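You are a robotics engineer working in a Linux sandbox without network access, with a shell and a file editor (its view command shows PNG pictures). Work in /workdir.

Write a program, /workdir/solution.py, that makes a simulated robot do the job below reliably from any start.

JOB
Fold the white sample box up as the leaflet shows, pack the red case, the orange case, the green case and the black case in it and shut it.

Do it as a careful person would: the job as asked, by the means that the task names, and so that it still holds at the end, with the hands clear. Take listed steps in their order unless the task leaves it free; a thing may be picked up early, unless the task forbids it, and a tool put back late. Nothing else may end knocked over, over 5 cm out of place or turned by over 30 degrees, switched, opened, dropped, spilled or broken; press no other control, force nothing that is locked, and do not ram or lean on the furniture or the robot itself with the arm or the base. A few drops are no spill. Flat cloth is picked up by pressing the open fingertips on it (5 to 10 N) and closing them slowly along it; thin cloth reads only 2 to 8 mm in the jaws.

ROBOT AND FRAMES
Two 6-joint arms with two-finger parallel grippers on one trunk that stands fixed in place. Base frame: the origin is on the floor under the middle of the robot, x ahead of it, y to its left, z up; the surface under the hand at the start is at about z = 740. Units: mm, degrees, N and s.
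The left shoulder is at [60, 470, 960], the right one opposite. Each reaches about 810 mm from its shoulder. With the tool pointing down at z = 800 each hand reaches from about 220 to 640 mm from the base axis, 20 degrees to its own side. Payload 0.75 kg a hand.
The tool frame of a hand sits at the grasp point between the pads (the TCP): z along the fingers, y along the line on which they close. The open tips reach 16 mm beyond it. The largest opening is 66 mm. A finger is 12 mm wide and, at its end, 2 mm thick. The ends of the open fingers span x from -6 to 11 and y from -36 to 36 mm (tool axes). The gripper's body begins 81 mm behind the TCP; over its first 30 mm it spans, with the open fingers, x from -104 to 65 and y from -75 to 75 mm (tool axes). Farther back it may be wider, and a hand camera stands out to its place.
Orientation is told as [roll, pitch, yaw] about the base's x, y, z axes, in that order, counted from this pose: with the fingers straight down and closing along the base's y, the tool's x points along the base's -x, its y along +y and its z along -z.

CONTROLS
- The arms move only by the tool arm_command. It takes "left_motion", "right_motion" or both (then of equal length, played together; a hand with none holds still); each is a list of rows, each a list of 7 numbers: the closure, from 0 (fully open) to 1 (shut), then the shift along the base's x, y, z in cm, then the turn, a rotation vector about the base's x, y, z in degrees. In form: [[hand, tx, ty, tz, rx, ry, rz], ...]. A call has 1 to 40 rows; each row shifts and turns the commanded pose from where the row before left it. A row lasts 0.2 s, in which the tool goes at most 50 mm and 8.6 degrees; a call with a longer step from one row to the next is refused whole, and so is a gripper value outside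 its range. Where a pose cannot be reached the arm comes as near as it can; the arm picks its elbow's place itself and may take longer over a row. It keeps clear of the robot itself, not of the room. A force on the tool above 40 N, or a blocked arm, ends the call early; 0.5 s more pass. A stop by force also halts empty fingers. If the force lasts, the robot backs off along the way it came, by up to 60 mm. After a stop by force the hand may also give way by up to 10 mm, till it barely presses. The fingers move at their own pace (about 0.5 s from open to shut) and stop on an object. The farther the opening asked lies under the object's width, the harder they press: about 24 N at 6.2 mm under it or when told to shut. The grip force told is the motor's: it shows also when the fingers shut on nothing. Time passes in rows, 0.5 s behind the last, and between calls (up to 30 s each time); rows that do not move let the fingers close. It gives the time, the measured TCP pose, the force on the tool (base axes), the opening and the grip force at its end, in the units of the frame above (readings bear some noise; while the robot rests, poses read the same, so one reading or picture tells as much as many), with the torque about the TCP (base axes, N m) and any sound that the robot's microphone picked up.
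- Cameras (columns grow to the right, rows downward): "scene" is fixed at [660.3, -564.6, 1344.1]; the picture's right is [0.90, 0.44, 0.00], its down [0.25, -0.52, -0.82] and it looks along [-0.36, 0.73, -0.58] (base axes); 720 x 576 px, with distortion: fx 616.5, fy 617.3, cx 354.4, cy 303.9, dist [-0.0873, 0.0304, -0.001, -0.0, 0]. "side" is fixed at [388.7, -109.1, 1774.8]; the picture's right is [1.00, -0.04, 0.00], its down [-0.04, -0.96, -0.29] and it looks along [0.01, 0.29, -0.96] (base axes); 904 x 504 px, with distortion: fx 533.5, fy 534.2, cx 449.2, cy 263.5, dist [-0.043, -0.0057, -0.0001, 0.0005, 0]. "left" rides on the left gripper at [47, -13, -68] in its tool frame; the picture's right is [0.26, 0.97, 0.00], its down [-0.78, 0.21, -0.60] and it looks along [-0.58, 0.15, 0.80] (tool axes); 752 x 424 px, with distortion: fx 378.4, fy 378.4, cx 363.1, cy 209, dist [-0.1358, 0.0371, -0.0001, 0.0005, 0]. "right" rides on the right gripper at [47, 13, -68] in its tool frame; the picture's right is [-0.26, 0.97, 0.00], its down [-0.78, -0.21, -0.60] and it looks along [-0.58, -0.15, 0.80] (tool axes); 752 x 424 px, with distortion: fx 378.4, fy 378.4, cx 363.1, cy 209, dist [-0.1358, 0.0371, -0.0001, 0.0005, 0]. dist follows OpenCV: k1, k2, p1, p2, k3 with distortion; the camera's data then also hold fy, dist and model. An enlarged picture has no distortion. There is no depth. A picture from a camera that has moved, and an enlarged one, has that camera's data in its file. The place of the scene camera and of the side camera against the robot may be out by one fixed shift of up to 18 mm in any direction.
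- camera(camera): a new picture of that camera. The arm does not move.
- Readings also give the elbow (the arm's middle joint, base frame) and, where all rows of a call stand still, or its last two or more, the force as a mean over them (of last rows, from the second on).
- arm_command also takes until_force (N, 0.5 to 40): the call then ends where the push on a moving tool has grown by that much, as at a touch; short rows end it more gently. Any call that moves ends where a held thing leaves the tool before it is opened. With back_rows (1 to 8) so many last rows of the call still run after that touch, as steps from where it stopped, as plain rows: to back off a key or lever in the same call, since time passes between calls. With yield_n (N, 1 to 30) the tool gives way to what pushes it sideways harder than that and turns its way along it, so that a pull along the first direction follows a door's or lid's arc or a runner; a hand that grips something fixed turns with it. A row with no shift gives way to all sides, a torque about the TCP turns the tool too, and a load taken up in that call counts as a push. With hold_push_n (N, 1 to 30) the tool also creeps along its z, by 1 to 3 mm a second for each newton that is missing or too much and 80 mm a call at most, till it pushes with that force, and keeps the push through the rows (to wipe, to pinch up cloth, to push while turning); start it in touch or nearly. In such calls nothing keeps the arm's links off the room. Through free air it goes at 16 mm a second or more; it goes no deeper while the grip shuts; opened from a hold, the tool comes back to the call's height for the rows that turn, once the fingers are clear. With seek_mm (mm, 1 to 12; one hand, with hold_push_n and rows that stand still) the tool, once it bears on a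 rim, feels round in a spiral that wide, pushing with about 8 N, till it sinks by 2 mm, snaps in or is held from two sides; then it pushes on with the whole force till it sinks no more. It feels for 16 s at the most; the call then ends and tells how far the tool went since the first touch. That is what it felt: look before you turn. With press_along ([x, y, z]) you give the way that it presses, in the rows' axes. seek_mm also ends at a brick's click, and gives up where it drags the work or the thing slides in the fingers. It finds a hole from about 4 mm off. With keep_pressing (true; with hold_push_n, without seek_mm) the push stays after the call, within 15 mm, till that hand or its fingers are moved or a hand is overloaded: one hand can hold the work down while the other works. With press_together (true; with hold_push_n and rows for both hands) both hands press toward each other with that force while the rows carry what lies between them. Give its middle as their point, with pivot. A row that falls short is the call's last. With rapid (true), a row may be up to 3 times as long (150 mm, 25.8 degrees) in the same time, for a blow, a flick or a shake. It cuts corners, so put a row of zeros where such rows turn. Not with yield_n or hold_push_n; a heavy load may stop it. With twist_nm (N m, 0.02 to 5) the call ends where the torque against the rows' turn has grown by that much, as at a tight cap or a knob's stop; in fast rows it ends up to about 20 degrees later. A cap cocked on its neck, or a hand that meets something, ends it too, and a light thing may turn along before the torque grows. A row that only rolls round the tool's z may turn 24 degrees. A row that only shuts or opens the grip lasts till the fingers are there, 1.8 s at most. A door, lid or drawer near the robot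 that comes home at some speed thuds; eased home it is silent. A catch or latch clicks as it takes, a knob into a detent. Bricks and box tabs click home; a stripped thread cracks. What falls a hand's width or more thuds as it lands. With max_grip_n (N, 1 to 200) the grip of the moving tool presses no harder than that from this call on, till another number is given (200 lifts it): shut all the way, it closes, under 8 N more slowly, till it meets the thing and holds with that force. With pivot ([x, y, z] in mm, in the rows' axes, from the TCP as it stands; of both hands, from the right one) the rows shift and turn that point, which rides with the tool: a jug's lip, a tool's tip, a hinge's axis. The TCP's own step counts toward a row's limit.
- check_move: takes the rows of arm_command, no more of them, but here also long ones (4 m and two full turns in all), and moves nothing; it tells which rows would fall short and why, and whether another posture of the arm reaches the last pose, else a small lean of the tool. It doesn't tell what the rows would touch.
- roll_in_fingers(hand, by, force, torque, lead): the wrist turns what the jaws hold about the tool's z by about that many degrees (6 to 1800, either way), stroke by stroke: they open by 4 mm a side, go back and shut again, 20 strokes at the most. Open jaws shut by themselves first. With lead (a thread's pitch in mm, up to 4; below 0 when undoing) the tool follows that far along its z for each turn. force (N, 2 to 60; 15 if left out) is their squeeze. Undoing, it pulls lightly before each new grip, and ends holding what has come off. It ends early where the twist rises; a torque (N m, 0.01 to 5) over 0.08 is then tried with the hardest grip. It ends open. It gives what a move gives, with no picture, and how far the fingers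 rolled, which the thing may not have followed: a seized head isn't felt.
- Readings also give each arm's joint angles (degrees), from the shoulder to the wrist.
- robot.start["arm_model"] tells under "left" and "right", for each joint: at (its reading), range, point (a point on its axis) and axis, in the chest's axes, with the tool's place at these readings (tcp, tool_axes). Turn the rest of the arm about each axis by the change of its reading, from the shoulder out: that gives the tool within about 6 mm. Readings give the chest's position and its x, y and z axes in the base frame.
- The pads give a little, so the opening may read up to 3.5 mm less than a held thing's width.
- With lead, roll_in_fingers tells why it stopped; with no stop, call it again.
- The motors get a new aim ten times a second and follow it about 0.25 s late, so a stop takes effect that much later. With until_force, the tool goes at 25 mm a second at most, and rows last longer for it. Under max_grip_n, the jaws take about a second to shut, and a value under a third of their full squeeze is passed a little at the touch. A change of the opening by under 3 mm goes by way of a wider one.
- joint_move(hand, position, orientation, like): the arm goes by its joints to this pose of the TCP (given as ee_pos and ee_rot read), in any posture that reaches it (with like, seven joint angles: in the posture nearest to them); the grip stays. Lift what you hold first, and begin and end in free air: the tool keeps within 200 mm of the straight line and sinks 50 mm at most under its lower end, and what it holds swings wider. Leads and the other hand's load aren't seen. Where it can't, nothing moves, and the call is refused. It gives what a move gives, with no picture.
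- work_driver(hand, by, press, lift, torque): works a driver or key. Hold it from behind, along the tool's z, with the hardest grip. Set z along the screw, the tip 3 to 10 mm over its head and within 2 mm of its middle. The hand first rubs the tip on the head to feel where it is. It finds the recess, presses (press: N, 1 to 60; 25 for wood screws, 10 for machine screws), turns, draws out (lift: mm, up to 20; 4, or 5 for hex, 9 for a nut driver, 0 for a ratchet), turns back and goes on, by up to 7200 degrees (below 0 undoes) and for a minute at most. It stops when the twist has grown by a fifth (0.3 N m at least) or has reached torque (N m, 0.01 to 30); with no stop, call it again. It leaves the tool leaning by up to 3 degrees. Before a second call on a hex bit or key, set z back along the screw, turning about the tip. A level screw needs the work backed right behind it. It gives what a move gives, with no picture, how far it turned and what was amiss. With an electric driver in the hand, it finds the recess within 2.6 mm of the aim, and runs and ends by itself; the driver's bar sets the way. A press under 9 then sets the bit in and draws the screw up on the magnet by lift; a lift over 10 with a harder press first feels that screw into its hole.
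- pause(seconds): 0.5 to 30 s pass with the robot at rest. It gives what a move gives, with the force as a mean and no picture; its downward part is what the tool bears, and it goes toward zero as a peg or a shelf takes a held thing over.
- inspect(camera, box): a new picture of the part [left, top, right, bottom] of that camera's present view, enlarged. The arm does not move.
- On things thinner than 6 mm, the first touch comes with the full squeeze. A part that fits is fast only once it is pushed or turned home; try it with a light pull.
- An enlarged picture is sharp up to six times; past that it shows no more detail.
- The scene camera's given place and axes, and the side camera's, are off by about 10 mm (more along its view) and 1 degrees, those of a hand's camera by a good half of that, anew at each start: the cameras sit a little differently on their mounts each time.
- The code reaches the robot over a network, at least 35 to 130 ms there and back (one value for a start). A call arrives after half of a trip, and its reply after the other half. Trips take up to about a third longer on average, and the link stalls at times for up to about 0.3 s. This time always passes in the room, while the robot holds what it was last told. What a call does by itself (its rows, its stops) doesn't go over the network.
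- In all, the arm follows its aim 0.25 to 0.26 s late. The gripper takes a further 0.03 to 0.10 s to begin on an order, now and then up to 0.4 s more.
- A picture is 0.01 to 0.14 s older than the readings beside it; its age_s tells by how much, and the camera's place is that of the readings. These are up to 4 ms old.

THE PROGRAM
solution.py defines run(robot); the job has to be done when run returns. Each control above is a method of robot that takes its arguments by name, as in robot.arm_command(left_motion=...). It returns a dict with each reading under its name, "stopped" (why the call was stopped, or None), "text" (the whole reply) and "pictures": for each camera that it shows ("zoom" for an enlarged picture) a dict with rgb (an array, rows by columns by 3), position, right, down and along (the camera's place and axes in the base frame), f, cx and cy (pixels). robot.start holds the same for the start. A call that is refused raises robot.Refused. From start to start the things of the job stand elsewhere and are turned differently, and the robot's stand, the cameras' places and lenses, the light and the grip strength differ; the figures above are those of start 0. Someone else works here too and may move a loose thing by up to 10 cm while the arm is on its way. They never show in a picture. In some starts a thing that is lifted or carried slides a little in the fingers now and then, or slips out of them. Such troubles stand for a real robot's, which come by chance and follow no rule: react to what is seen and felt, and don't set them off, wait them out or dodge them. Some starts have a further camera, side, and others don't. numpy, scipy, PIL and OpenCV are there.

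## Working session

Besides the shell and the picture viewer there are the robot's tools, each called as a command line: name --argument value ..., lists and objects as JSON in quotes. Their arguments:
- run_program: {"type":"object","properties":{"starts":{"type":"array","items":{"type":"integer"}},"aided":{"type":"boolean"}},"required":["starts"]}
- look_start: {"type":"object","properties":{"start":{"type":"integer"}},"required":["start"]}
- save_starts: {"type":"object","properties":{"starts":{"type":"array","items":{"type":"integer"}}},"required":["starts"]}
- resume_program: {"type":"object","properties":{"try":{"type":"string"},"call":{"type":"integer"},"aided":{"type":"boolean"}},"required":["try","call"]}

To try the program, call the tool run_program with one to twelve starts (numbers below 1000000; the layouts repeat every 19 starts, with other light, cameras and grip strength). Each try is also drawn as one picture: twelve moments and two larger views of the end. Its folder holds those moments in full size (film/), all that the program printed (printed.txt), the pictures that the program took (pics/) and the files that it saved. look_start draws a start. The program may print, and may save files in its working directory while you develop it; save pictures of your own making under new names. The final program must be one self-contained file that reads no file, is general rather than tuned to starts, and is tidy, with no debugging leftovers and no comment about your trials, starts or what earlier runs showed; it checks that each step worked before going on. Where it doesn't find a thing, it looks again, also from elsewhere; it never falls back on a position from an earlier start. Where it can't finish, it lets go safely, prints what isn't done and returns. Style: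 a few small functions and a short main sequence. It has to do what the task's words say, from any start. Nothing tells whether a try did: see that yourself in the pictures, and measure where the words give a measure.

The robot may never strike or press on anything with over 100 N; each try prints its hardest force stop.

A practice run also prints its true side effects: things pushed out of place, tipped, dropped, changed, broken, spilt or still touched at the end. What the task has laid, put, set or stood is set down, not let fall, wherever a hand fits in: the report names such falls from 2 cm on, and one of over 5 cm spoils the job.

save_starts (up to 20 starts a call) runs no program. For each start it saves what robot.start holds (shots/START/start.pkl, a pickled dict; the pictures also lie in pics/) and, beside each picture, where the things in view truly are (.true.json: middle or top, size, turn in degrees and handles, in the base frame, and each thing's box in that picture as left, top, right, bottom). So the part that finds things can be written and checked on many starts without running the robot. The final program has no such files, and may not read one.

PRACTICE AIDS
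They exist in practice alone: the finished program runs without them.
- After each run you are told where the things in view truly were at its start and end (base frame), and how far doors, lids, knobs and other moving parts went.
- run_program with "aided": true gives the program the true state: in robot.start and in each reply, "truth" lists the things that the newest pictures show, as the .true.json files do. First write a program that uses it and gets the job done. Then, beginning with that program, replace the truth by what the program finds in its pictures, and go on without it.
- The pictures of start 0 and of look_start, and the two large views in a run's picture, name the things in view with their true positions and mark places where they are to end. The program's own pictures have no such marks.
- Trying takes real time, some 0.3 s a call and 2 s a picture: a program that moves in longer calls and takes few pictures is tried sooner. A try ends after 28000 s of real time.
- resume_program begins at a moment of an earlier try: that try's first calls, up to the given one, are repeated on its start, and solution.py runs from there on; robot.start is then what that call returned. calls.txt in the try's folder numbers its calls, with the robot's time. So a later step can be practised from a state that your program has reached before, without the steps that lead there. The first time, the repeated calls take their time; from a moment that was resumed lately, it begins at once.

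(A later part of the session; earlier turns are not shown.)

```bash
cd /workdir; for n in 2 68 75 13; do echo == $n; awk '/station/{c++} c>=2' runs/069_start$n/log.txt | grep -v "look\|land\|part\|held " | sed 's/be[+-]=[-0-9]* //g; s/ tip \[/ [/' | cut -c1-210 | head -60; done
```

```text
== 2
[197 428s] station [380. 160.] 45.0
[197 428s] bring [  3.4 -47.8   0.    0.    0.  -22.1]
[217 460s] calibrated 5 [ 0.   0.2 -0.6 -1.7 -0.6  0.4  0.   0.   0.2 -0.2 -0.7  4.2 -0.6 -2.6  0.   0.3  0.2]
[218 465s] MODE raise
[218 465s] pin 4.0 -1 15 [-0.  15.6]
[221 471s] pin [ 15.6 -20.8   4.7] err [-0.4 -0.5  0.6] f [ 6. -3. 13.] w 7.7 0.1
[221 471s] raise 2.5 -1 30 [-0.  15.6]
[228 480s] pl2 [  -9.9 -130.7   13.7] err [-1.9 -2.4 -3.6] f [ 0. -2.  5.] w 48.0 0.2
[230 480s] snap pl2 T(385 161 741 y46 t0) s+=81 s-=75 fe+=81 fe-=84 rim=16
[231 482s] pl5 [  -5.7 -123.4   31.5] err [ 2.3 -5.5  2.5] f [10.  6. -8.] w 34.0 0.9
[233 482s] snap pl5 T(384 161 741 y46 t0) s+=81 s-=75 fe+=81 fe-=84 F=11 rim=29 in=6
[234 485s] pl8 [  -3.3 -118.4   31.9] err [  4.7 -14.5   7.5] f [ 1. -8.  6.] w 21.9 2.2
[236 485s] snap pl8 T(384 162 741 y46 t0) s+=81 s-=75 fe+=81 fe-=84 F=9 rim=46 in=12
[237 487s] pl10 [  -5.7 -111.7   29.8] err [2.3 1.3 6.3] f [20. 28. -6.] w 2.0 32.8
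[239 487s] snap pl10 T(384 162 741 y45 t0) s+=81 s-=75 fe+=81 fe-=84 F=8 rim=64 in=17
[240 489s] pl13 [  -6.9 -101.2   50.8] err [ 1.1 -1.3 -4.1] f [  9.  11. -13.] w 1.9 32.6
[242 489s] snap pl13 T(383 161 741 y45 t0) s+=80 s-=75 fe+=81 fe-=84 F=38 rim=42 in=9
[243 492s] pl17 [ -7.2 -68.3  66.9] err [  0.8 -11.4   1.1] f [-17. -34.   4.] w 2.0 33.4
[245 492s] snap pl17 T(383 162 741 y45 t0) s+=79 s-=75 fe+=88 fe-=88 F=84 rim=15 in=-6
[248 504s]    !! stopped in row 1 (left hand): the force on the tool passed its limit at 40 N (the readings are from after the stop); the commanded pose is now the measured one
[248 504s] ERR     ~~~~~~~~^^^^^^^^^^^^^^^^^^^^^^^^^^^^^^^^^^^^^^^^^^^^^^^^^^^^^^^^^^^^^   File "solution.py", line 295, in run     row = self.send(rows, **options)   File "solution.py", line 270, in send     r
== 68
[196 437s] station [380. 180.] 35.0
[196 437s] bring [ 20.  -38.    0.    0.    0.   11.3]
[216 474s] calibrated 5 [-0.1 -0.9 -0.7  0.3  0.3  0.9  0.1  0.1  0.1  0.   1.6  0.8  2.4 -5.8 -0.4  0.2 -0.2]
[217 480s] MODE raise
[217 480s] pin 4.0 -1 15 [-0.  14.1]
[220 485s] pin [ 15.8 -20.6   5. ] err [-0.2 -0.3  0.9] f [-1. -2. 15.] w 8.3 0.1
[220 485s] raise 2.4 -1 35 [-0.  14.1]
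[225 493s] pl2 [  -6.2 -132.7   16.9] err [ 1.8 -4.1 -0.7] f [ -9. -13.   8.] w 48.1 0.8
[227 493s] snap pl2 T(386 182 741 y35 t0) s+=81 s-=76 fe+=82 fe-=85 rim=16
[228 495s] pl5 [  -6.1 -125.1   29.4] err [ 1.9 -7.1  0.1] f [-10. -19.   4.] w 34.5 0.8
[230 495s] snap pl5 T(386 182 741 y35 t0) s+=81 s-=76 fe+=82 fe-=85 F=8 rim=28 in=6
[231 499s] pl8 [  -3.6 -115.6   27. ] err [  4.4 -11.7   2.2] f [ -5. -19.   6.] w 20.9 1.4
[233 499s] snap pl8 T(386 182 741 y35 t0) s+=81 s-=76 fe+=82 fe-=85 F=7 rim=51 in=14
[234 501s] pl10 [  -6.  -112.3   27.7] err [2.  0.7 3.8] f [ 16.  28. -10.] w 1.9 32.5
[236 501s] snap pl10 T(386 182 741 y35 t0) s+=81 s-=76 fe+=82 fe-=85 F=13 rim=59 in=16
[237 503s] pl13 [ -9.6 -98.5  49.2] err [-1.6  1.4 -6.1] f [  3.   2. -14.] w 1.9 33.0
[239 503s] snap pl13 T(384 181 741 y34 t0) s+=81 s-=76 fe+=82 fe-=85 F=46 rim=35 in=8
[240 506s] pl17 [ -8.6 -65.4  60.5] err [-0.6 -8.6 -5.7] f [-13. -34.   3.] w 1.9 33.0
[242 506s] snap pl17 T(384 181 741 y34 t0) s+=80 s-=76 fe+=91 fe-=91 F=90 rim=10 in=-8
[250 524s] pz [ 22.  -32.7  94.4] err [ 0.  -0.6  0.7] f [-1.  1. -8.] w 33.8 0.1
[252 524s] snap pz T(382 186 741 y34 t0) s+=80 s-=76 fe+=83 fe-=85 F=51 rim=26 in=1
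[252 524s] pin 4.0 -1 15 [53.1 77.9]
[255 532s] pin [17.3 26.7 12.6] err [ 1.3 -5.   8.5] f [-1. -3. 30.] w 7.2 0.0
[255 532s] roll 2.5 -1 30 [53.1 77.9]
[258 535s] CHEAT ['side+'] T(388 190 741 y33 t0) s+=92 s-=76 fe+=88 fe-=85 F=51 rim=26 in=1
[260 540s] pr3 [-35.6 -66.1  59.2] err [ 2.4 -4.6  0.1] f [-10. -18.   5.] w 11.8 0.1
[262 540s] snap pr3 T(388 190 741 y33 t0) s+=92 s-=76 fe+=90 fe-=96 F=90 rim=34 in=2
[263 543s] pr5 [-35.4 -68.8  50.3] err [ 2.6 -3.   4.5] f [2. 2. 8.] w 40.0 0.9
[265 543s] snap pr5 T(388 190 741 y33 t0) s+=92 s-=78 fe+=90 fe-=100 F=90 rim=50 in=7
[266 545s] pr6 [-31.8 -61.6  49.7] err [ 6.2 -6.7  5. ] f [ -6. -17.   8.] w 34.0 0.1
[268 545s] snap pr6 T(388 190 741 y33 t0) s+=92 s-=80 fe+=90 fe-=101 F=91 rim=55 in=8
[269 548s] pr7 [-31.6 -58.   46.9] err [ 6.4 -4.1 10. ] f [ -8. -19.   8.] w 32.4 0.0
[271 548s] snap pr7 T(388 190 741 y33 t0) s+=92 s-=83 fe+=90 fe-=103 F=91 rim=66 in=11
[276 556s]    !! stopped in row 1 (left hand): the force on the tool passed its limit at 42 N (the readings are from after the stop); the commanded pose is now the measured one
[276 556s] ERR     ~~~~~~~~^^^^^^^^^^^^^^^^^^^^^^^^^^^^^^^^^^^^^^^^^^^^^^^^^^^^^^^^^^^^^   File "solution.py", line 295, in run     row = self.send(rows, **options)   File "solution.py", line 270, in send     r
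== 75
[187 440s] station [380. 180.] 35.0
[187 440s] bring [  7.4 -79.3   0.    0.    0.   10.7]
[207 473s] calibrated 5 [ 0.1 -0.2  0.1 -1.7  2.   1.8  0.   0.   0.2  0.4  1.9 -0.8  1.8  4.5  0.5  0.7 -0.3]
[208 479s] MODE raise
[208 479s] pin 4.0 -1 15 [-0.  13.4]
[211 484s] pin [ 16.1 -20.2   4.2] err [0.1 0.2 0.1] f [ 5. -2. 13.] w 8.8 0.0
[211 484s] raise 2.4 -1 35 [-0.  13.4]
[216 491s] pl2 [  -6.8 -132.    17.1] err [ 1.2 -3.5 -0.5] f [ -8. -13.   9.] w 48.3 0.7
[218 491s] snap pl2 T(382 177 741 y34 t0) s+=86 s-=75 fe+=82 fe-=85 rim=16
[219 494s] pl5 [  -6.8 -122.2   31.5] err [ 1.2 -4.2  2.1] f [ 1. -2. -7.] w 34.7 1.4
[221 494s] snap pl5 T(382 177 741 y34 t0) s+=86 s-=75 fe+=82 fe-=85 F=8 rim=32 in=8
[222 497s] pl8 [  -4.  -113.3   26.8] err [ 4.  -9.3  2. ] f [ -4. -16.   6.] w 20.8 2.1
[224 497s] snap pl8 T(382 177 741 y34 t0) s+=86 s-=75 fe+=82 fe-=85 F=9 rim=52 in=14
[225 499s] pl10 [  -4.6 -112.2   28.7] err [3.4 0.8 4.9] f [14. 25. -9.] w 2.1 33.0
[227 499s] snap pl10 T(382 176 741 y34 t0) s+=86 s-=75 fe+=82 fe-=85 F=13 rim=62 in=13
[228 501s] pl13 [  -9.3 -101.5   47.6] err [-1.3 -1.6 -7.7] f [  4.   3. -15.] w 2.1 32.7
[230 501s] snap pl13 T(380 175 741 y33 t0) s+=86 s-=75 fe+=82 fe-=85 F=41 rim=42 in=6
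[231 504s] pl17 [ -7.4 -65.3  61.8] err [ 0.6 -8.5 -4.3] f [-13. -32.   3.] w 2.1 32.9
[233 504s] snap pl17 T(380 176 741 y33 t0) s+=84 s-=75 fe+=90 fe-=92 F=90 rim=10 in=-8
[241 522s] pz [  6.8 -36.3  93.9] err [-0.6  0.1  0.4] f [-2.  1. -8.] w 34.9 0.0
[243 522s] snap pz T(379 181 741 y33 t0) s+=84 s-=75 fe+=83 fe-=85 F=51 rim=27 in=1
[243 522s] pin 4.0 -1 15 [52.6 78.3]
[246 529s] pin [17.3 25.8 13.8] err [ 1.3 -5.9  9.6] f [-0. -3. 31.] w 7.2 0.0
[246 529s] roll 2.5 -1 30 [52.6 78.3]
[251 537s] pr3 [-36.4 -64.8  59. ] err [ 1.6 -3.3 -0.2] f [-11. -18.   6.] w 11.3 0.3
[253 537s] snap pr3 T(383 183 741 y33 t0) s+=92 s-=76 fe+=90 fe-=97 F=90 rim=38 in=3
[254 540s] pr5 [-33.8 -66.   51.1] err [ 4.2 -0.2  5.3] f [ 0. -1.  7.] w 39.9 0.7
[256 540s] snap pr5 T(382 183 741 y32 t0) s+=92 s-=79 fe+=90 fe-=100 F=90 rim=52 in=7
[257 541s] pr6 [-32.7 -61.   49.9] err [ 5.3 -6.   5.2] f [ -7. -15.  10.] w 33.5 0.0
[259 541s] snap pr6 T(383 183 741 y32 t0) s+=92 s-=80 fe+=90 fe-=102 F=91 rim=57 in=8
[260 544s] pr7 [-31.8 -57.3  46. ] err [ 6.2 -3.4  9.1] f [ -8. -22.   9.] w 31.7 0.0
[262 544s] snap pr7 T(383 183 741 y32 t0) s+=92 s-=84 fe+=90 fe-=104 F=91 rim=68 in=13
[267 552s]    !! stopped in row 1 (left hand): the force on the tool passed its limit at 42 N (the readings are from after the stop); the commanded pose is now the measured one
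[267 552s] ERR     ~~~~~~~~^^^^^^^^^^^^^^^^^^^^^^^^^^^^^^^^^^^^^^^^^^^^^^^^^^^^^^^^^^^^^   File "solution.py", line 295, in run     row = self.send(rows, **options)   File "solution.py", line 270, in send     r
== 13
[216 476s] station [400. 140.] 25.000000000000004
[216 476s] bring [ 21.8 -95.5   0.    0.    0.   31.4]
[236 520s] calibrated 5 [-0.1 -0.2  0.2 -0.9 -0.1 -4.2  0.   0.  -0.  -0.   1.2  5.9  5.6 -1.2  0.2  0.3 -0.3]
[237 525s] MODE raise
[237 525s] pin 4.0 -1 15 [ 0.  16.3]
[240 531s] pin [ 13.1 -19.2   5.4] err [-2.9  1.1  1.3] f [ 5. -1. 22.] w 8.0 0.1
[240 531s] raise 2.5 -1 30 [ 0.  16.3]
[246 539s] pl2 [  -5.5 -130.6   17.6] err [ 2.5 -2.3  0.3] f [-10. -15.   8.] w 48.2 0.5
[248 539s] snap pl2 T(397 144 741 y25 t0) s+=86 s-=77 fe+=82 fe-=86 F=1 rim=18
[249 541s] pl5 [  -3.5 -119.4   30.3] err [ 4.5 -1.5  1.4] f [-11. -20.   4.] w 34.6 0.9
[251 541s] snap pl5 T(397 145 741 y25 t0) s+=86 s-=77 fe+=82 fe-=86 F=10 rim=32 in=7
[252 544s] pl8 [  -0.6 -109.    28.2] err [ 7.4 -5.1  3.8] f [ -9. -25.   5.] w 21.1 1.7
[254 544s] snap pl8 T(397 145 741 y25 t0) s+=86 s-=77 fe+=82 fe-=86 F=11 rim=55 in=12
[255 546s] pl10 [  -2.7 -112.6   25.7] err [5.3 0.4 2.2] f [15. 27. -2.] w 1.8 31.7
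[257 546s] snap pl10 T(397 144 741 y24 t0) s+=86 s-=77 fe+=82 fe-=86 F=10 rim=64 in=14
[258 549s] pl13 [ -6.1 -99.   49.9] err [ 1.9  0.9 -4.9] f [  1.  -3. -14.] w 1.8 32.0
[260 549s] snap pl13 T(395 142 741 y23 t0) s+=85 s-=77 fe+=83 fe-=86 F=49 rim=36 in=4
[261 551s] pl17 [ -4.9 -65.2  61.4] err [ 3.1 -8.3 -4.4] f [-16. -38.   2.] w 2.3 31.8
[263 551s] snap pl17 T(395 143 741 y23 t0) s+=83 s-=77 fe+=92 fe-=92 F=91 rim=10 in=-8
[271 570s] pz [ 16.9 -59.8 121.8] err [  1.4 -15.2  28.2] f [-1.  1. -8.] w 34.4 0.1
[273 570s] snap pz T(394 151 741 y23 t0) s+=83 s-=77 fe+=83 fe-=86 F=49 rim=26
[273 570s] MODE roll
[273 570s] pin 4.0 -1 15 [50.8 73.5]
[276 578s] pin [14.2 30.1 15.5] err [-1.8 -1.5 11.4] f [ 2. -2.  5.] w 10.0 0.0
[276 578s] roll 2.197790386724458 -1 30 [50.8 73.5]
[283 588s] pr3 [-39.9 -63.   58.9] err [-1.9 -1.5 -0.2] f [-10. -16.   4.] w 11.9 0.1
[285 588s] snap pr3 T(383 195 742 y17 t0) s+=86 s-=77 fe+=84 fe-=85 F=52 rim=28
[286 591s] pr5 [-42.6 -67.5  43.4] err [-4.6 -1.6 -2.4] f [2. 5. 5.] w 40.1 0.0
[288 591s] snap pr5 T(381 205 742 y16 t0) s+=86 s-=77 fe+=83 fe-=85 F=49 rim=28
[289 592s] pr6 [-39.8 -56.9  45.1] err [-1.8 -2.   0.4] f [-10. -14.   6.] w 34.0 0.1
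[291 592s] snap pr6 T(380 210 741 y15 t0) s+=86 s-=77 fe+=83 fe-=85 F=50 rim=28
[292 595s] pr7 [-40.8 -55.6  35.7] err [-2.8 -1.7 -1.2] f [ -8. -19.   3.] w 32.7 0.0
[294 595s] snap pr7 T(379 215 742 y14 t0) s+=86 s-=77 fe+=83 fe-=85 F=50 rim=28
[295 597s] pr8 [-41.9 -57.1  26.9] err [-3.9 -0.9 -1.2] f [ -8. -19.   3.] w 27.3 0.0
[297 597s] snap pr8 T(378 220 742 y14 t0) s+=86 s-=77 fe+=83 fe-=85 F=49 rim=28 in=1
[298 600s] pr9 [-41.6 -62.1  21.5] err [-3.6 -1.5 -1.4] f [ -9. -22.   4.] w 20.8 0.1
[300 600s] snap pr9 T(377 221 742 y14 t0) s+=86 s-=77 fe+=83 fe-=85 F=49 rim=28 in=1
[301 601s] pr10 [-42.5 -65.1  18.8] err [-4.5  1.1 -1.4] f [11. 24. -8.] w 0.0 25.1
[303 601s] snap pr10 T(377 221 742 y14 t0) s+=86 s-=77 fe+=83 fe-=85 F=49 rim=28 in=1
[304 603s] pr11 [-50.4 -71.9   0.6] err [-12.4  -5.8 -16.6] f [ 1.  1. 10.] w 0.0 25.0
[306 603s] snap pr11 T(377 221 742 y14 t0) s+=86 s-=77 fe+=83 fe-=85 F=49 rim=28 in=1
[319 625s] CHEAT  ['inner', 'rim', 'front'] T(375 226 741 y12 t0) s+=85 s-=77 fe+=83 fe-=85 F=49 rim=29 in=1
[321 629s] pz [-35.7  12.7 159. ] err [  1.6 -14.2  22.5] f [ 11. -10.  -1.] w 66.0 0.2
[323 629s] snap pz T(375 226 741 y12 t0) s+=85 s-=77 fe+=83 fe-=85 F=49 rim=29 in=1
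[323 629s] bring [ 21.9 -81.3   0.    0.    0.   13.2]
[334 640s] bring [ 20.5 -80.8   0.    0.    0.   13.3]
[345 652s] bring [ 20.5 -80.8   0.    0.    0.   13.3]
[356 665s] pin 4.0 -1 15 [50.2 78.5]
[359 671s] pin [17.7 31.8 16.5] err [ 1.7  0.1 12.4] f [-0. -2.  5.] w 9.1 0.0
[359 671s] roll -11.027763688831197 1 40 [50.2 78.5]
[366 683s] pr3 [-48.4 -97.9  43.5] err [-10.4 -36.1 -16.3] f [ -5. -18.   6.] w 3.4 0.0
[368 683s] snap pr3 T(376 236 742 y11 t0) s+=86 s-=77 fe+=84 fe-=85 F=49 rim=29 in=1
[369 686s] pr5 [ -49.  -104.8   33.8] err [-11.  -38.6 -12.7] f [-2. -4.  4.] w 41.2 0.0
[371 686s] snap pr5 T(375 248 741 y10 t0) s+=86 s-=77 fe+=83 fe-=85 F=49 rim=29 in=1
[372 687s] pr6 [ -49.2 -105.    33. ] err [-11.2 -49.7 -12.3] f [ -4. -10.   5.] w 37.3 0.0
[374 687s] snap pr6 T(375 248 741 y10 t0) s+=86 s-=77 fe+=83 fe-=85 F=49 rim=29 in=1
[375 689s] pr7 [ -49.9 -105.1   32.2] err [-11.9 -50.9  -5.3] f [-2. -7.  5.] w 33.0 0.1
[377 689s] snap pr7 T(375 248 741 y10 t0) s+=86 s-=77 fe+=83 fe-=85 F=49 rim=29 in=1
[387 706s] pz [ 28.3 -10.5 116.4] err [ 6.  -8.2 23.2] f [-2.  0. -9.] w 35.0 0.2
[389 706s] snap pz T(375 248 741 y10 t0) s+=86 s-=77 fe+=83 fe-=85 F=49 rim=29 in=1
```

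```bash
cd /workdir; for n in 7 23 29; do echo == $n; awk '/station/{c++} c>=2' runs/069_start$n/log.txt | grep -v "look\|land\|part\|held \|pl[0-9]" | sed 's/be[+-]=[-0-9]* //g; s/ tip \[/ [/; s/T([^)]*)//; s/^\[[0-9]* [0-9]*s\] snap [a-z0-9]*/@/; s/  */ /g' | tr '\n' '~' | sed 's/~@/ |/g' | tr '~' '\n' | cut -c1-200 | head -64; done
```

```text
== 7
[194 438s] station [360. 120.] 45.0
[194 438s] bring [ 6.9 -88.4 0. 0. 0. -11.2]
[199 447s] !! stopped in row 5 (left hand): the force on the tool passed its limit at 40 N (the readings are from after the stop); the commanded pose is now the measured one
[199 447s] FAIL the left arm was stopped in row 5 (left hand): the force on the tool passed its limit at 40 N (the readings are from after the stop); the commanded pose is now the measured one
[216 472s] calibrated 5 [ 0.1 -0.1 -0.3 -1.7 1.9 -1.7 0. 0.1 0.6 0.4 0.2 4.5 -11.1 -1.5 0. -0. -0.2]
[217 478s] MODE raise
[217 478s] pin 4.0 -1 15 [-0. 13.6]
[220 483s] pin [ 18.2 -21.8 4.3] err [ 2.2 -1.5 0.2] f [-0. -0. 15.] w 8.3 0.1
[220 483s] raise 2.5 -1 30 [-0. 13.6]
[250 523s] pz [-18.4 -28.8 174.3] err [-0.5 -0.7 0.3] f [-14. 17. -5.] w 65.8 0.1 | s+=82 s-=74 fe+=83 fe-=85 F=51 rim=28
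[252 523s] bring [-8.6 13.8 0. 0. 0. 3.6]
[260 536s] MODE roll
[260 536s] pin 4.0 -1 15 [53.6 78.7]
[263 543s] pin [17.6 26.1 13.4] err [ 1.6 -5.5 9.3] f [-3. -1. 26.] w 7.2 0.0
[263 543s] roll 2.5 -1 30 [53.6 78.7]
[269 551s] pr3 [-34.9 -65.7 61.7] err [ 3.1 -4.2 2.5] f [ -9. -14. 6.] w 12.0 0.1 | s+=92 s-=74 fe+=90 fe-=94 F=88 rim=37 in=2
[272 554s] pr5 [-35. -67.6 51.8] err [ 3. -1.8 6. ] f [2. 3. 8.] w 40.5 0.7 | s+=92 s-=76 fe+=90 fe-=101 F=89 rim=51 in=6
[275 556s] pr6 [-33.7 -56.9 49.5] err [ 4.3 -2. 4.9] f [ -8. -13. 7.] w 34.6 0.0 | s+=92 s-=79 fe+=90 fe-=104 F=90 rim=59 in=8
[278 558s] pr7 [-33.4 -55.3 41.6] err [ 4.6 -1.4 4.8] f [ -7. -12. 7.] w 33.2 2.2 | s+=92 s-=86 fe+=90 fe-=106 F=90 rim=73 in=18
[281 560s] pr8 [-32.5 -55.3 39.5] err [ 5.5 0.9 11.5] f [-13. -22. 12.] w 30.8 4.7 | s+=92 s-=89 fe+=90 fe-=104 F=89 rim=76 in=28
[284 562s] pr9 [-31.3 -58.1 36.4] err [ 6.7 2.5 13.4] f [ -9. -16. 12.] w 23.5 4.9 | s+=92 s-=88 fe+=90 fe-=93 F=89 rim=80 in=44
[287 565s] pr10 [-30.8 -63.2 33.8] err [ 7.2 2.9 13.6] f [ 1. 7. 13.] w 11.6 24.2 | s+=92 s-=88 fe+=90 fe-=91 F=90 rim=83 in=81
[290 566s] pr11 [-30.7 -63.3 33.6] err [ 7.3 2.8 16.3] f [ 8. 16. 25.] w 11.5 24.0 | s+=92 s-=88 fe+=90 fe-=91 F=90 rim=83 in=80
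[302 584s] pz [-24.9 -27.4 169.4] err [-1.8 2.1 -3.7] f [-13. 16. -4.] w 66.0 0.1 | s+=85 s-=81 fe+=83 fe-=85 F=52 rim=49 in=46
[304 584s] MODE nip
[304 584s] pin 4.0 -1 15 [ 51. 146.2]
[307 593s] pin [15.8 27.7 11.6] err [-0.2 -4. 7.5] f [-4. -2. 25.] w 7.5 0.1
[307 593s] nip 2.5 -1 30 [ 51. 146.2]
[310 596s] CHEAT ['inner'] s+=92 s-=81 fe+=88 fe-=85 F=51 rim=49 in=46
[312 600s] pn1 [-33.9 -48.7 45. ] err [ 4.2 -9.1 1.4] f [ -8. -17. 7.] w 65.7 1.2 | s+=92 s-=80 fe+=89 fe-=86 F=76 rim=48 in=45
[315 601s] pn2 [-34.5 -51.4 43.6] err [ 3.5 -7.1 1.5] f [4. 4. 4.] w 57.3 0.6 | s+=92 s-=80 fe+=89 fe-=86 F=76 rim=48 in=45
[318 604s] pn3 [-35.7 -52.7 35.8] err [ 2.4 -4.8 1. ] f [-4. -8. -1.] w 46.2 14.5 | s+=92 s-=82 fe+=89 fe-=87 F=76 rim=35 in=75
[321 607s] pn4 [-35.2 -52.3 32. ] err [2.8 1.2 4.6] f [ -6. -10. 5.] w 42.5 20.1 | s+=92 s-=85 fe+=89 fe-=88 F=79 rim=27 in=91 bk=1
[324 608s] pn5 [-35.2 -52.4 28.8] err [2.9 6.7 5.9] f [ -6. -10. 4.] w 40.9 21.1 | s+=92 s-=87 fe+=89 fe-=88 F=81 rim=24 in=101 bk=1
[327 610s] pn6 [-35.1 -52.9 27.8] err [ 2.9 13.1 7.3] f [ -9. -10. 5.] w 40.7 20.4 | s+=92 s-=87 fe+=89 fe-=89 F=81 rim=24 in=104 bk=1
[330 612s] pn7 [-45.3 -64.8 6.6] err [ -7.3 1.2 -10.9] f [0. 0. 8.] w 8.4 23.7 | s+=92 s-=87 fe+=90 fe-=90 F=91 rim=60 in=120
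[343 631s] CHEAT ['inner', 'rim'] s+=85 s-=84 fe+=83 fe-=84 F=52 rim=47 in=67
[345 634s] pz [-11.7 45.9 158.2] err [ 1.2 -2.4 1.4] f [ 11. -13. -0.] w 65.9 0.0 | s+=85 s-=84 fe+=83 fe-=84 F=52 rim=47 in=67
[347 634s] bring [-12.3 -8.9 0. 0. 0. 1.1]
[355 645s] MODE held
[355 645s] hold 4.0 -1 15 [ 54.1 167.4]
[358 652s] ph2 [ 48.2 -70.4 2.6] err [ 0.2 0.4 -0.8] f [ 14. -12. 18.] w 66.0 0.0 | s+=85 s-=83 fe+=83 fe-=84 F=52 rim=47 in=67
[361 657s] ph9 [ 49.6 -57.1 16.1] err [ 1.6 0. -1. ] f [ 5. -4. 18.] w 46.1 0.0 | s+=79 s-=81 fe+=97 fe-=96 F=91 rim=33 in=57
[363 657s] roll 2.5 -1 30 [ 90. 203.2]
[366 661s] CHEAT ['rim'] s+=79 s-=81 fe+=97 fe-=97 F=91 rim=33 in=57
[368 665s] pr3 [-37.1 -62.7 58.9] err [ 0.9 -1.3 -0.2] f [-10. -13. 5.] w 12.1 0.1 | s+=79 s-=81 fe+=97 fe-=97 F=91 rim=33 in=57
[371 668s] pr5 [-38.9 -70.4 43.7] err [-0.9 -1.9 -0.7] f [3. 4. 4.] w 46.3 0.1 | s+=79 s-=81 fe+=97 fe-=97 F=91 rim=33 in=57
[374 669s] pr6 [-38. -56.8 44.2] err [0. 0.8 1.1] f [-8. -8. 5.] w 40.1 0.2 | s+=79 s-=81 fe+=97 fe-=97 F=91 rim=33 in=57
[377 672s] pr7 [-32.8 -56.9 44.1] err [ 5.2 -0.2 8.2] f [-1. -3. -6.] w 38.0 0.0 | s+=79 s-=81 fe+=97 fe-=98 F=92 rim=32 in=60
[380 675s] pr8 [-32.5 -56.3 40.6] err [ 5.5 2.9 13.1] f [ -5. -10. 11.] w 33.8 1.3 | s+=80 s-=81 fe+=94 fe-=97 F=91 rim=29 in=78
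[383 676s] pr9 [-32.5 -55.3 37.6] err [ 5.5 6.8 14.7] f [-10. -17. 12.] w 28.4 9.8 | s+=81 s-=82 fe+=93 fe-=93 F=91 rim=26 in=91
[386 678s] pr10 [-30. -59.2 38.6] err [ 8. 7. 18.3] f [ 2. 11. 17.] w 19.9 20.1 | s+=82 s-=83 fe+=92 fe-=92 F=91 rim=27 in=100
[389 680s] pr11 [-29.8 -60.6 38.2] err [ 8.2 5.6 21. ] f [ 5. 16. 24.] w 16.9 22.9 | s+=84 s-=84 fe+=92 fe-=92 F=90 rim=30 in=104
[402 698s] CHEAT ['inner', 'rim', 'front'] s+=85 s-=81 fe+=83 fe-=83 F=53 rim=46 in=65
[404 702s] pz [ -9.4 53.1 157.9] err [ 0.3 -1.4 0.8] f [ 11. -11. -0.] w 66.0 0.1 | s+=85 s-=81 fe+=83 fe-=83 F=53 rim=46 in=65
[406 702s] MODE nip
[406 702s] pin 4.0 -1 15 [ 55.1 165.7]
[409 708s] pin [16.1 27.8 10.9] err [ 0.1 -3.9 6.8] f [-0. -3. 24.] w 7.1 0.1
[409 708s] nip 2.5 -1 30 [ 55.1 165.7]
[412 712s] CHEAT ['front ear-'] s+=92 s-=81 fe+=89 fe-=83 F=53 rim=46 in=65
[414 715s] pn1 [-35.5 -48.4 43.2] err [ 2.6 -8.7 -0.4] f [ -8. -17. 6.] w 66.1 0.0 | s+=92 s-=81 fe+=89 fe-=94 F=71 rim=44 in=63
[417 717s] pn2 [-35.5 -51.7 42.2] err [ 2.6 -7.3 0.1] f [3. 4. 4.] w 57.2 0.7 | s+=92 s-=81 fe+=89 fe-=86 F=72 rim=42 in=62 bk=1
[420 720s] pn3 [-36.4 -50.9 34.8] err [ 1.6 -3.1 -0. ] f [-1. -4. -1.] w 45.5 12.7 | s+=92 s-=82 fe+=89 fe-=87 F=77 rim=23 in=88 bk=1
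[423 722s] pn4 [-35.9 -51.2 30.3] err [2.1 2.3 2.9] f [-6. -8. 4.] w 41.6 19.4 | s+=92 s-=85 fe+=89 fe-=88 F=79 rim=18 in=102 bk=1
== 23
[196 415s] station [400. 140.] 25.000000000000004
[196 415s] bring [ 42.6 -65.3 0. 0. 0. 1. ]
[216 452s] calibrated 5 [-0.1 0.6 0.8 1. 1.5 1.6 -0.1 -0.1 0.3 0.5 0. 0. -4.7 2.1 0.3 0.2 0.1]
[217 457s] MODE raise
[217 457s] pin 4.0 -1 15 [-0. 14.]
[220 463s] pin [ 16.8 -20.8 4.2] err [ 0.8 -0.5 0.1] f [11. -6. 16.] w 7.9 0.1
[220 463s] raise 1.9941281780736873 -1 30 [-0. 14.]
[252 501s] CHEAT ['rim', 'front'] s+=86 s-=76 fe+=84 fe-=84 F=51 rim=28 in=1
[254 507s] pz [-36.3 39.1 147.3] err [ 0.8 -1.4 2.8] f [ 2. -1. -8.] w 65.9 0.1 | s+=86 s-=76 fe+=84 fe-=84 F=51 rim=28 in=1
[256 507s] MODE held
[256 507s] hold 4.0 -1 15 [52.1 78.9]
[260 514s] ph2 [ 46.8 -80.8 2.1] err [-1.2 0.3 -1.3] f [ 12. -12. 18.] w 65.5 0.0 | s+=86 s-=76 fe+=84 fe-=84 F=51 rim=28 in=1
[263 520s] ph9 [ 48. -64.4 13.4] err [ 0. -0.6 -1.1] f [12. -9. 17.] w 37.1 0.2 | s+=76 s-=76 fe+=111 fe-=110 F=94 rim=28 in=1
[265 520s] roll 0.7093665425255953 -1 30 [ 90. 116.8]
[268 524s] CHEAT ['front ear+', 'front ear-'] s+=76 s-=75 fe+=112 fe-=110 F=95 rim=28 in=1
[270 528s] pr3 [-39.6 -61.9 57.8] err [-1.6 -0.4 -1.3] f [-10. -14. 4.] w 12.4 0.1 | s+=76 s-=75 fe+=112 fe-=110 F=95 rim=28 in=1
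[273 531s] pr5 [-36.1 -71.6 46. ] err [ 1.9 -3.1 1.6] f [-2. -3. 5.] w 45.8 0.2 | s+=76 s-=74 fe+=114 fe-=111 F=95 rim=39 in=3
[276 533s] pr6 [-33.6 -59.6 46.9] err [ 4.4 -2. 3.7] f [ -7. -11. 7.] w 39.6 0.0 | s+=76 s-=74 fe+=119 fe-=114 F=96 rim=49 in=6
[279 535s] pr7 [-33.1 -57.5 47.6] err [ 4.9 -0.8 11.7] f [-10. -21. 11.] w 38.2 0.0 | s+=76 s-=75 fe+=120 fe-=119 F=96 rim=56 in=8
[282 537s] pr8 [-31.3 -54.2 50.7] err [ 6.8 5. 23.2] f [-10. -22. 17.] w 34.1 0.1 | s+=76 s-=76 fe+=120 fe-=120 F=96 rim=57 in=9
[285 539s] pr9 [-30.5 -50.8 52.6] err [ 7.5 11.4 29.7] f [ -9. -15. 16.] w 23.5 0.6 | s+=76 s-=76 fe+=120 fe-=120 F=96 rim=58 in=9
[288 541s] pr10 [-31.2 -64.2 42.4] err [ 6.8 2. 22.2] f [ 3. 10. 1.] w 0.0 23.8 | s+=76 s-=76 fe+=113 fe-=113 F=95 rim=31 in=1
[291 542s] pr11 [-38.5 -77.5 5. ] err [ -0.5 -11.4 -12.2] f [ 2. -1. 10.] w 0.0 22.9 | s+=76 s-=76 fe+=117 fe-=116 F=95 rim=31 in=1
[303 557s] pz [ 48.8 -89. 97.5] err [-0.4 -2.1 3.7] f [-0. 1. -9.] w 63.3 0.1 | s+=76 s-=74 fe+=84 fe-=84 F=55 rim=30 in=2
[305 557s] bring [ -3.2 -31.2 0. 0. 0. 9.5]
[313 570s] pin 4.0 -1 15 [56.9 85.1]
[316 577s] pin [19.1 25.2 14.9] err [ 3.1 -6.5 10.8] f [ 3. -4. 30.] w 6.3 0.1
[316 577s] roll 2.258895054528576 -1 30 [56.9 85.1]
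[321 586s] pr3 [-36.7 -64.4 58.2] err [ 1.3 -2.9 -1. ] f [-10. -15. 4.] w 16.6 0.2 | s+=92 s-=76 fe+=90 fe-=97 F=90 rim=38 in=3
[324 589s] pr5 [-35.6 -66.9 50.2] err [ 2.4 -1.1 4.4] f [2. 3. 8.] w 40.4 0.7 | s+=92 s-=78 fe+=90 fe-=101 F=90 rim=51 in=6
[327 590s] pr6 [-33.2 -60.2 48.6] err [ 4.8 -5.3 3.9] f [ -9. -16. 9.] w 33.3 0.0 | s+=92 s-=80 fe+=90 fe-=103 F=91 rim=59 in=8
[330 592s] pr7 [-32.6 -56.4 46.1] err [ 5.4 -2.5 9.2] f [ -6. -20. 10.] w 32.2 0.0 | s+=92 s-=84 fe+=90 fe-=105 F=91 rim=69 in=12
[342 607s] pz [15. 15.5 95.4] err [ 0.4 -2. 1.3] f [ -1. 1. -10.] w 32.0 0.0 | s+=88 s-=83 fe+=86 fe-=84 F=55 rim=38 in=1
[344 607s] MODE roll
[344 607s] pin 4.0 -1 15 [56.8 94. ]
[347 614s] pin [19.4 24.9 14.6] err [ 3.4 -6.8 10.5] f [ 5. -4. 32.] w 7.0 0.0
[347 614s] roll 0.9064516860156075 -1 30 [56.8 94. ]
[352 622s] pr3 [-37.4 -63.6 57.9] err [ 0.6 -2.2 -1.2] f [ -9. -17. 5.] w 11.8 0.1 | s+=92 s-=82 fe+=90 fe-=92 F=88 rim=43 in=1
[355 625s] pr5 [-35. -66.9 48.4] err [ 3. -1.1 2.6] f [-6. -6. 6.] w 40.1 1.0 | s+=92 s-=83 fe+=90 fe-=95 F=88 rim=59 in=5
[358 626s] pr6 [-33.2 -57.5 47.9] err [ 4.8 -2.6 3.2] f [ -8. -15. 9.] w 33.8 0.1 | s+=92 s-=84 fe+=90 fe-=98 F=90 rim=64 in=6
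[361 629s] pr7 [-33.3 -53.9 45.8] err [ 4.7 -0.1 8.9] f [ -7. -18. 10.] w 32.2 0.5 | s+=92 s-=85 fe+=90 fe-=98 F=90 rim=71 in=12
[364 631s] pr8 [-33.3 -53.4 42.8] err [ 4.7 2.8 14.7] f [ -8. -21. 13.] w 30.3 4.4 | s+=92 s-=87 fe+=90 fe-=97 F=90 rim=74 in=25
[367 633s] pr9 [-33.2 -55.3 40.5] err [ 4.9 5.3 17.6] f [ -8. -20. 13.] w 23.8 8.7 | s+=92 s-=87 fe+=90 fe-=94 F=90 rim=75 in=40
[370 634s] pr10 [-33.1 -61.1 39.8] err [ 4.9 5. 19.5] f [ 2. 12. 4.] w 11.0 23.0 | s+=92 s-=88 fe+=90 fe-=92 F=91 rim=82 in=80
[373 636s] pr11 [-33. -61.1 39.2] err [ 5. 5. 21.9] f [-4. -7. 29.] w 10.3 28.3 | s+=92 s-=88 fe+=90 fe-=92 F=90 rim=82 in=80
[377 640s] !! stopped in row 2 (left hand): the force on the tool passed its limit at 40 N (the readings are from after the stop); the commanded pose is now the measured one
[377 640s] FAIL the right arm was stopped in row 2 (left hand): the force on the tool passed its limit at 40 N (the readings are from after the stop); the commanded pose is now the measured one
[389 658s] CHEAT ['inner', 'front'] s+=88 s-=83 fe+=86 fe-=84 F=55 rim=48 in=45
[391 662s] pz [-35.8 33.1 146. ] err [ 1.9 -2.7 1.8] f [ 12. -11. -2.] w 65.8 0.1 | s+=88 s-=83 fe+=86 fe-=84 F=55 rim=48 in=45
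[393 662s] bring [-11.6 -12.2 0. 0. 0. 2.1]
[401 670s] MODE nip
[401 670s] pin 4.0 -1 15 [ 56. 148.1]
[404 677s] pin [18.1 28.3 11.4] err [ 2.1 -3.4 7.3] f [ 4. -4. 28.] w 7.0 0.1
[404 677s] nip 1.2646769616684956 -1 30 [ 56. 148.1]
[409 684s] pn1 [-35.6 -46.4 40.6] err [ 2.4 -6.7 -3. ] f [-10. -19. 5.] w 65.9 1.4 | s+=92 s-=82 fe+=89 fe-=88 F=83 rim=48 in=45 bk=1
[412 686s] pn2 [-35.2 -50. 40.3] err [ 2.8 -5.6 -1.8] f [12. 14. -9.] w 57.4 1.1 | s+=92 s-=82 fe+=90 fe-=88 F=81 rim=47 in=45 bk=2
[415 688s] pn3 [-35.2 -52.7 33. ] err [ 2.8 -4.8 -1.9] f [ -6. -18. 4.] w 45.7 12.4 | s+=92 s-=85 fe+=90 fe-=87 F=76 rim=39 in=77 bk=2
[418 691s] pn4 [-36.3 -52.7 28.6] err [1.7 0.8 1.2] f [ -6. -12. 2.] w 39.8 26.0 | s+=92 s-=87 fe+=90 fe-=88 F=80 rim=24 in=102 bk=1
[421 694s] pn5 [-37.2 -58. 25.1] err [0.8 1.1 2.1] f [ -4. -11. 4.] w 19.2 3.1 | s+=92 s-=88 fe+=90 fe-=90 F=90 rim=58 in=100 bk=1
[424 695s] pn6 [-37.6 -60.9 23.9] err [0.4 5.1 3.4] f [ -4. -12. 2.] w 8.2 30.2 | s+=92 s-=88 fe+=90 fe-=90 F=90 rim=65 in=115 bk=1
[427 697s] pn7 [-37.7 -61.1 22.2] err [0.3 4.9 4.7] f [ 5. 11. 15.] w 8.1 30.5 | s+=92 s-=88 fe+=90 fe-=90 F=90 rim=65 in=115 bk=1
[440 712s] CHEAT ['inner', 'rim'] s+=88 s-=83 fe+=86 fe-=84 F=55 rim=44 in=66
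[442 718s] pz [-38.3 36.1 147. ] err [-0. -1.7 2.9] f [ 0. 1. -8.] w 65.8 0.0 | s+=88 s-=83 fe+=86 fe-=84 F=55 rim=44 in=66
[444 718s] MODE held
== 29
[227 507s] station [380. 180.] 35.0
[227 507s] bring [ 19.9 -40.5 0. 0. 0. 7.5]
[247 542s] calibrated 5 [-0.2 -0.6 0.3 1.7 -1.1 -3.2 0. 0. 0.1 0.1 -0.7 5.7 3.3 6.4 0.4 -0. 0.1]
[248 548s] MODE raise
[248 548s] pin 4.0 -1 15 [ 0. 17.1]
[251 553s] pin [ 16.7 -19.1 4.9] err [0.7 1.2 0.8] f [ 1. -1. 20.] w 7.7 0.1
[251 553s] raise 2.4 -1 35 [ 0. 17.1]
[282 592s] pz [ 18.9 -19.3 97.2] err [0.1 1.1 2.9] f [-1. -0. -9.] w 33.5 0.1 | s+=83 s-=75 fe+=83 fe-=84 F=50 rim=28 in=1
[284 592s] MODE held
[284 592s] hold 4.0 -1 15 [52.9 75.4]
[288 601s] ph2 [ 48.5 -82.6 2.5] err [ 0.5 0.7 -0.9] f [ 4. -3. 17.] w 65.1 0.1 | s+=83 s-=75 fe+=83 fe-=84 F=50 rim=28 in=1
[291 607s] ph9 [ 48.8 -66.4 13.8] err [ 0.8 -1.1 -0.1] f [12. -9. 18.] w 35.3 0.0 | s+=76 s-=75 fe+=110 fe-=109 F=94 rim=28 in=1
[293 607s] roll 2.5 -1 30 [ 90. 112.5]
[296 611s] CHEAT ['front ear+', 'front ear-'] s+=76 s-=74 fe+=111 fe-=109 F=95 rim=28 in=1
[298 615s] pr3 [-35.4 -62.4 58.8] err [ 2.6 -0.9 -0.3] f [-13. -20. 4.] w 12.1 0.1 | s+=76 s-=74 fe+=111 fe-=108 F=95 rim=28 in=1
[301 618s] pr5 [-35.4 -70.9 45.9] err [ 2.6 -2.4 1.5] f [2. 3. 8.] w 46.1 0.8 | s+=76 s-=74 fe+=114 fe-=110 F=95 rim=39 in=3
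[304 620s] pr6 [-33.4 -64.2 44. ] err [ 4.6 -6.7 0.9] f [ -8. -19. 8.] w 39.4 0.1 | s+=75 s-=73 fe+=118 fe-=114 F=96 rim=48 in=4
[307 622s] pr7 [-30.9 -61.7 46.4] err [ 7.1 -5. 10.5] f [-10. -24. 10.] w 37.5 0.0 | s+=75 s-=74 fe+=118 fe-=117 F=96 rim=53 in=6
[310 625s] pr8 [-28.3 -58.2 49.2] err [ 9.7 1. 21.7] f [ -6. -16. 15.] w 33.1 0.0 | s+=75 s-=74 fe+=119 fe-=119 F=96 rim=55 in=6
[313 627s] pr9 [-27.6 -54.3 51.6] err [10.4 7.8 28.8] f [ -9. -21. 15.] w 24.0 0.4 | s+=75 s-=74 fe+=119 fe-=119 F=96 rim=56 in=7
[316 629s] pr10 [-34.2 -62.1 39. ] err [ 3.8 4.1 18.7] f [ 7. 17. 0.] w 0.3 19.7 | s+=75 s-=74 fe+=118 fe-=117 F=96 rim=31 in=2
[319 631s] pr11 [-41. -77.7 0.3] err [ -3. -11.6 -16.9] f [ 8. 13. 14.] w 0.3 19.9 | s+=75 s-=74 fe+=118 fe-=116 F=96 rim=30 in=2
[331 646s] pz [ 50.3 -84.2 95.4] err [2.3 1.7 2.4] f [-1. 1. -8.] w 61.3 0.0 | s+=74 s-=73 fe+=83 fe-=84 F=55 rim=29 in=2
[333 646s] bring [ 0.8 -41.9 0. 0. 0. 9.4]
[341 660s] pin 4.0 -1 15 [54. 84.5]
[344 668s] !! stopped in row 3 (left hand): the force on the tool passed its limit at 42 N (the readings are from after the stop); the commanded pose is now the measured one
[344 668s] FAIL the left arm was stopped in row 3 (left hand): the force on the tool passed its limit at 42 N (the readings are from after the stop); the commanded pose is now the measured one
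[348 670s] pz [ 9.7 27.8 91.6] err [-0.4 2.6 -2.2] f [ 1. -1. -10.] w 26.1 0.0 | s+=86 s-=73 fe+=84 fe-=84 F=54 rim=29 in=1
[350 670s] MODE roll
[350 670s] pin 4.0 -1 15 [55.7 84.3]
[354 679s] !! stopped in row 3 (left hand): the force on the tool passed its limit at 44 N (the readings are from after the stop); the commanded pose is now the measured one
[354 679s] FAIL the left arm was stopped in row 3 (left hand): the force on the tool passed its limit at 44 N (the readings are from after the stop); the commanded pose is now the measured one
[358 681s] pz [11.9 23.7 90. ] err [ 0.5 0.7 -3.1] f [-0. 0. -9.] w 26.4 0.0 | s+=86 s-=73 fe+=84 fe-=84 F=54 rim=29 in=1
[360 681s] pin 4.0 -1 15 [53. 84.5]
[364 690s] !! stopped in row 3 (left hand): the force on the tool passed its limit at 40 N (the readings are from after the stop); the commanded pose is now the measured one
[364 690s] FAIL the left arm was stopped in row 3 (left hand): the force on the tool passed its limit at 40 N (the readings are from after the stop); the commanded pose is now the measured one
[368 692s] pz [13.4 24.6 90.1] err [ 0.3 -1.2 -3.7] f [ 2. -1. -10.] w 25.8 0.0 | s+=86 s-=73 fe+=84 fe-=84 F=54 rim=29 in=1
[370 692s] bring [-11.6 -9.9 0. 0. 0. 1.4]
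[379 706s] MODE held
[379 706s] ERR File "solution.py", line 1426, in fold_tray lock_front(world) 









^^^^^^^ File "solution.py", line 1416, in lock_front raise Failed('the front wall does not lock') <run_path>.Failed: the front wall does not lock 
```

```bash
cd /workdir; tail -8 runs/069_start2/calls.txt | cut -c1-400; tail -3 runs/069_start2/log.txt | cut -c1-700; ls runs/069_start2 runs/069_start2/film; for n in 33 51; do echo == $n; grep -n "ear\|ERR\|FAIL\|CHEAT\|bring" runs/069_start$n/log.txt | cut -c1-200 | tail -16; done
```

```text
241 489.5 s inspect
242 489.7 s inspect
243 492.0 s arm_command
244 492.1 s inspect
245 492.3 s inspect
246 501.0 s pause
247 503.2 s arm_command
248 504.1 s arm_command
[245 492s] snap pl17 T(383 162 741 y45 t0) s+=79 s-=75 fe+=88 fe-=88 be+=87 be-=85 F=84 rim=15 in=-6
[248 504s]    !! stopped in row 1 (left hand): the force on the tool passed its limit at 40 N (the readings are from after the stop); the commanded pose is now the measured one
[248 504s] ERR     ~~~~~~~~^^^^^^^^^^^^^^^^^^^^^^^^^^^^^^^^^^^^^^^^^^^^^^^^^^^^^^^^^^^^^   File "solution.py", line 295, in run     row = self.send(rows, **options)   File "solution.py", line 270, in send     raise Failed(f'the {self.side} arm was {stop}') <run_path>.Failed: the left arm was stopped in row 1 (left hand): the force on the tool passed its limit at 40 N (the readings are from after the stop); the commanded pose is now the measured one 
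runs/069_start2:
calls.txt
dbg
film
film.png
log.txt
pics
printed.txt
solution.py

runs/069_start2/film:
00_0s.png
01_24s.png
02_53s.png
03_75s.png
04_99s.png
05_144s.png
06_181s.png
07_232s.png
08_294s.png
09_351s.png
10_438s.png
11_504s.png
== 33
56:[84 184s] FAIL the left arm was stopped in row 7 (left hand): the force on the tool passed its limit at 40 N (the readings are from after the stop); the commanded pose is now the measured one
59:[88 187s] bring [11.6 26.   0.   0.   0.  11.5]
76:[117 256s] ear front ear+ (np.float64(-13.839203393462627), 126)
79:[124 276s] ear front ear+ (55, 149)
82:[132 300s] ear back ear+ (np.float64(-13.812503752947283), 126)
85:[139 319s] ear back ear+ (55, 155)
86:[142 325s] FAIL the left arm cannot reach that far
89:[146 327s] ear back ear+ (55, 155)
90:[149 332s] FAIL the left arm cannot reach that far
93:[153 334s] ear back ear+ (55, 155)
94:[156 339s] FAIL the left arm cannot reach that far
97:[160 341s] ear back ear+ (55, 155)
98:[163 346s] FAIL the left arm cannot reach that far
101:[167 348s] ear back ear+ (55, 155)
102:[170 353s] FAIL the left arm cannot reach that far
105:[174 356s] ERR   File "solution.py", line 1423, in fold_tray     fold_ear(world, arm, name)     ~~~~~~~~^^^^^^^^^^^^^^^^^^   File "solution.py", line 1274, in fold_ear     raise Failed(f'the {name
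== 51
60:[87 180s] FAIL the left arm was stopped in row 3 (left hand): the force on the tool passed its limit at 40 N (the readings are from after the stop); the commanded pose is now the measured one
72:[105 215s] CHEAT  ['side-'] T(365 222 741 y-5 t0) s+=86 s-=55 fe+=-12
79:[115 247s] ear front ear+ (np.float64(-14.940249923017204), 126)
82:[122 268s] ear front ear+ (55, 149)
85:[130 293s] ear back ear+ (np.float64(-14.383033972754982), 126)
88:[137 312s] ear back ear+ (55, 155)
89:[140 318s] FAIL the left arm cannot reach that far
92:[144 320s] ear back ear+ (55, 155)
93:[147 325s] FAIL the left arm cannot reach that far
96:[151 328s] ear back ear+ (55, 155)
97:[154 333s] FAIL the left arm cannot reach that far
100:[158 336s] ear back ear+ (55, 155)
101:[161 340s] FAIL the left arm cannot reach that far
104:[165 343s] ear back ear+ (55, 155)
105:[168 348s] FAIL the left arm cannot reach that far
108:[172 351s] ERR   File "solution.py", line 1423, in fold_tray     fold_ear(world, arm, name)     ~~~~~~~~^^^^^^^^^^^^^^^^^^   File "solution.py", line 1274, in fold_ear     raise Failed(f'the {name
```

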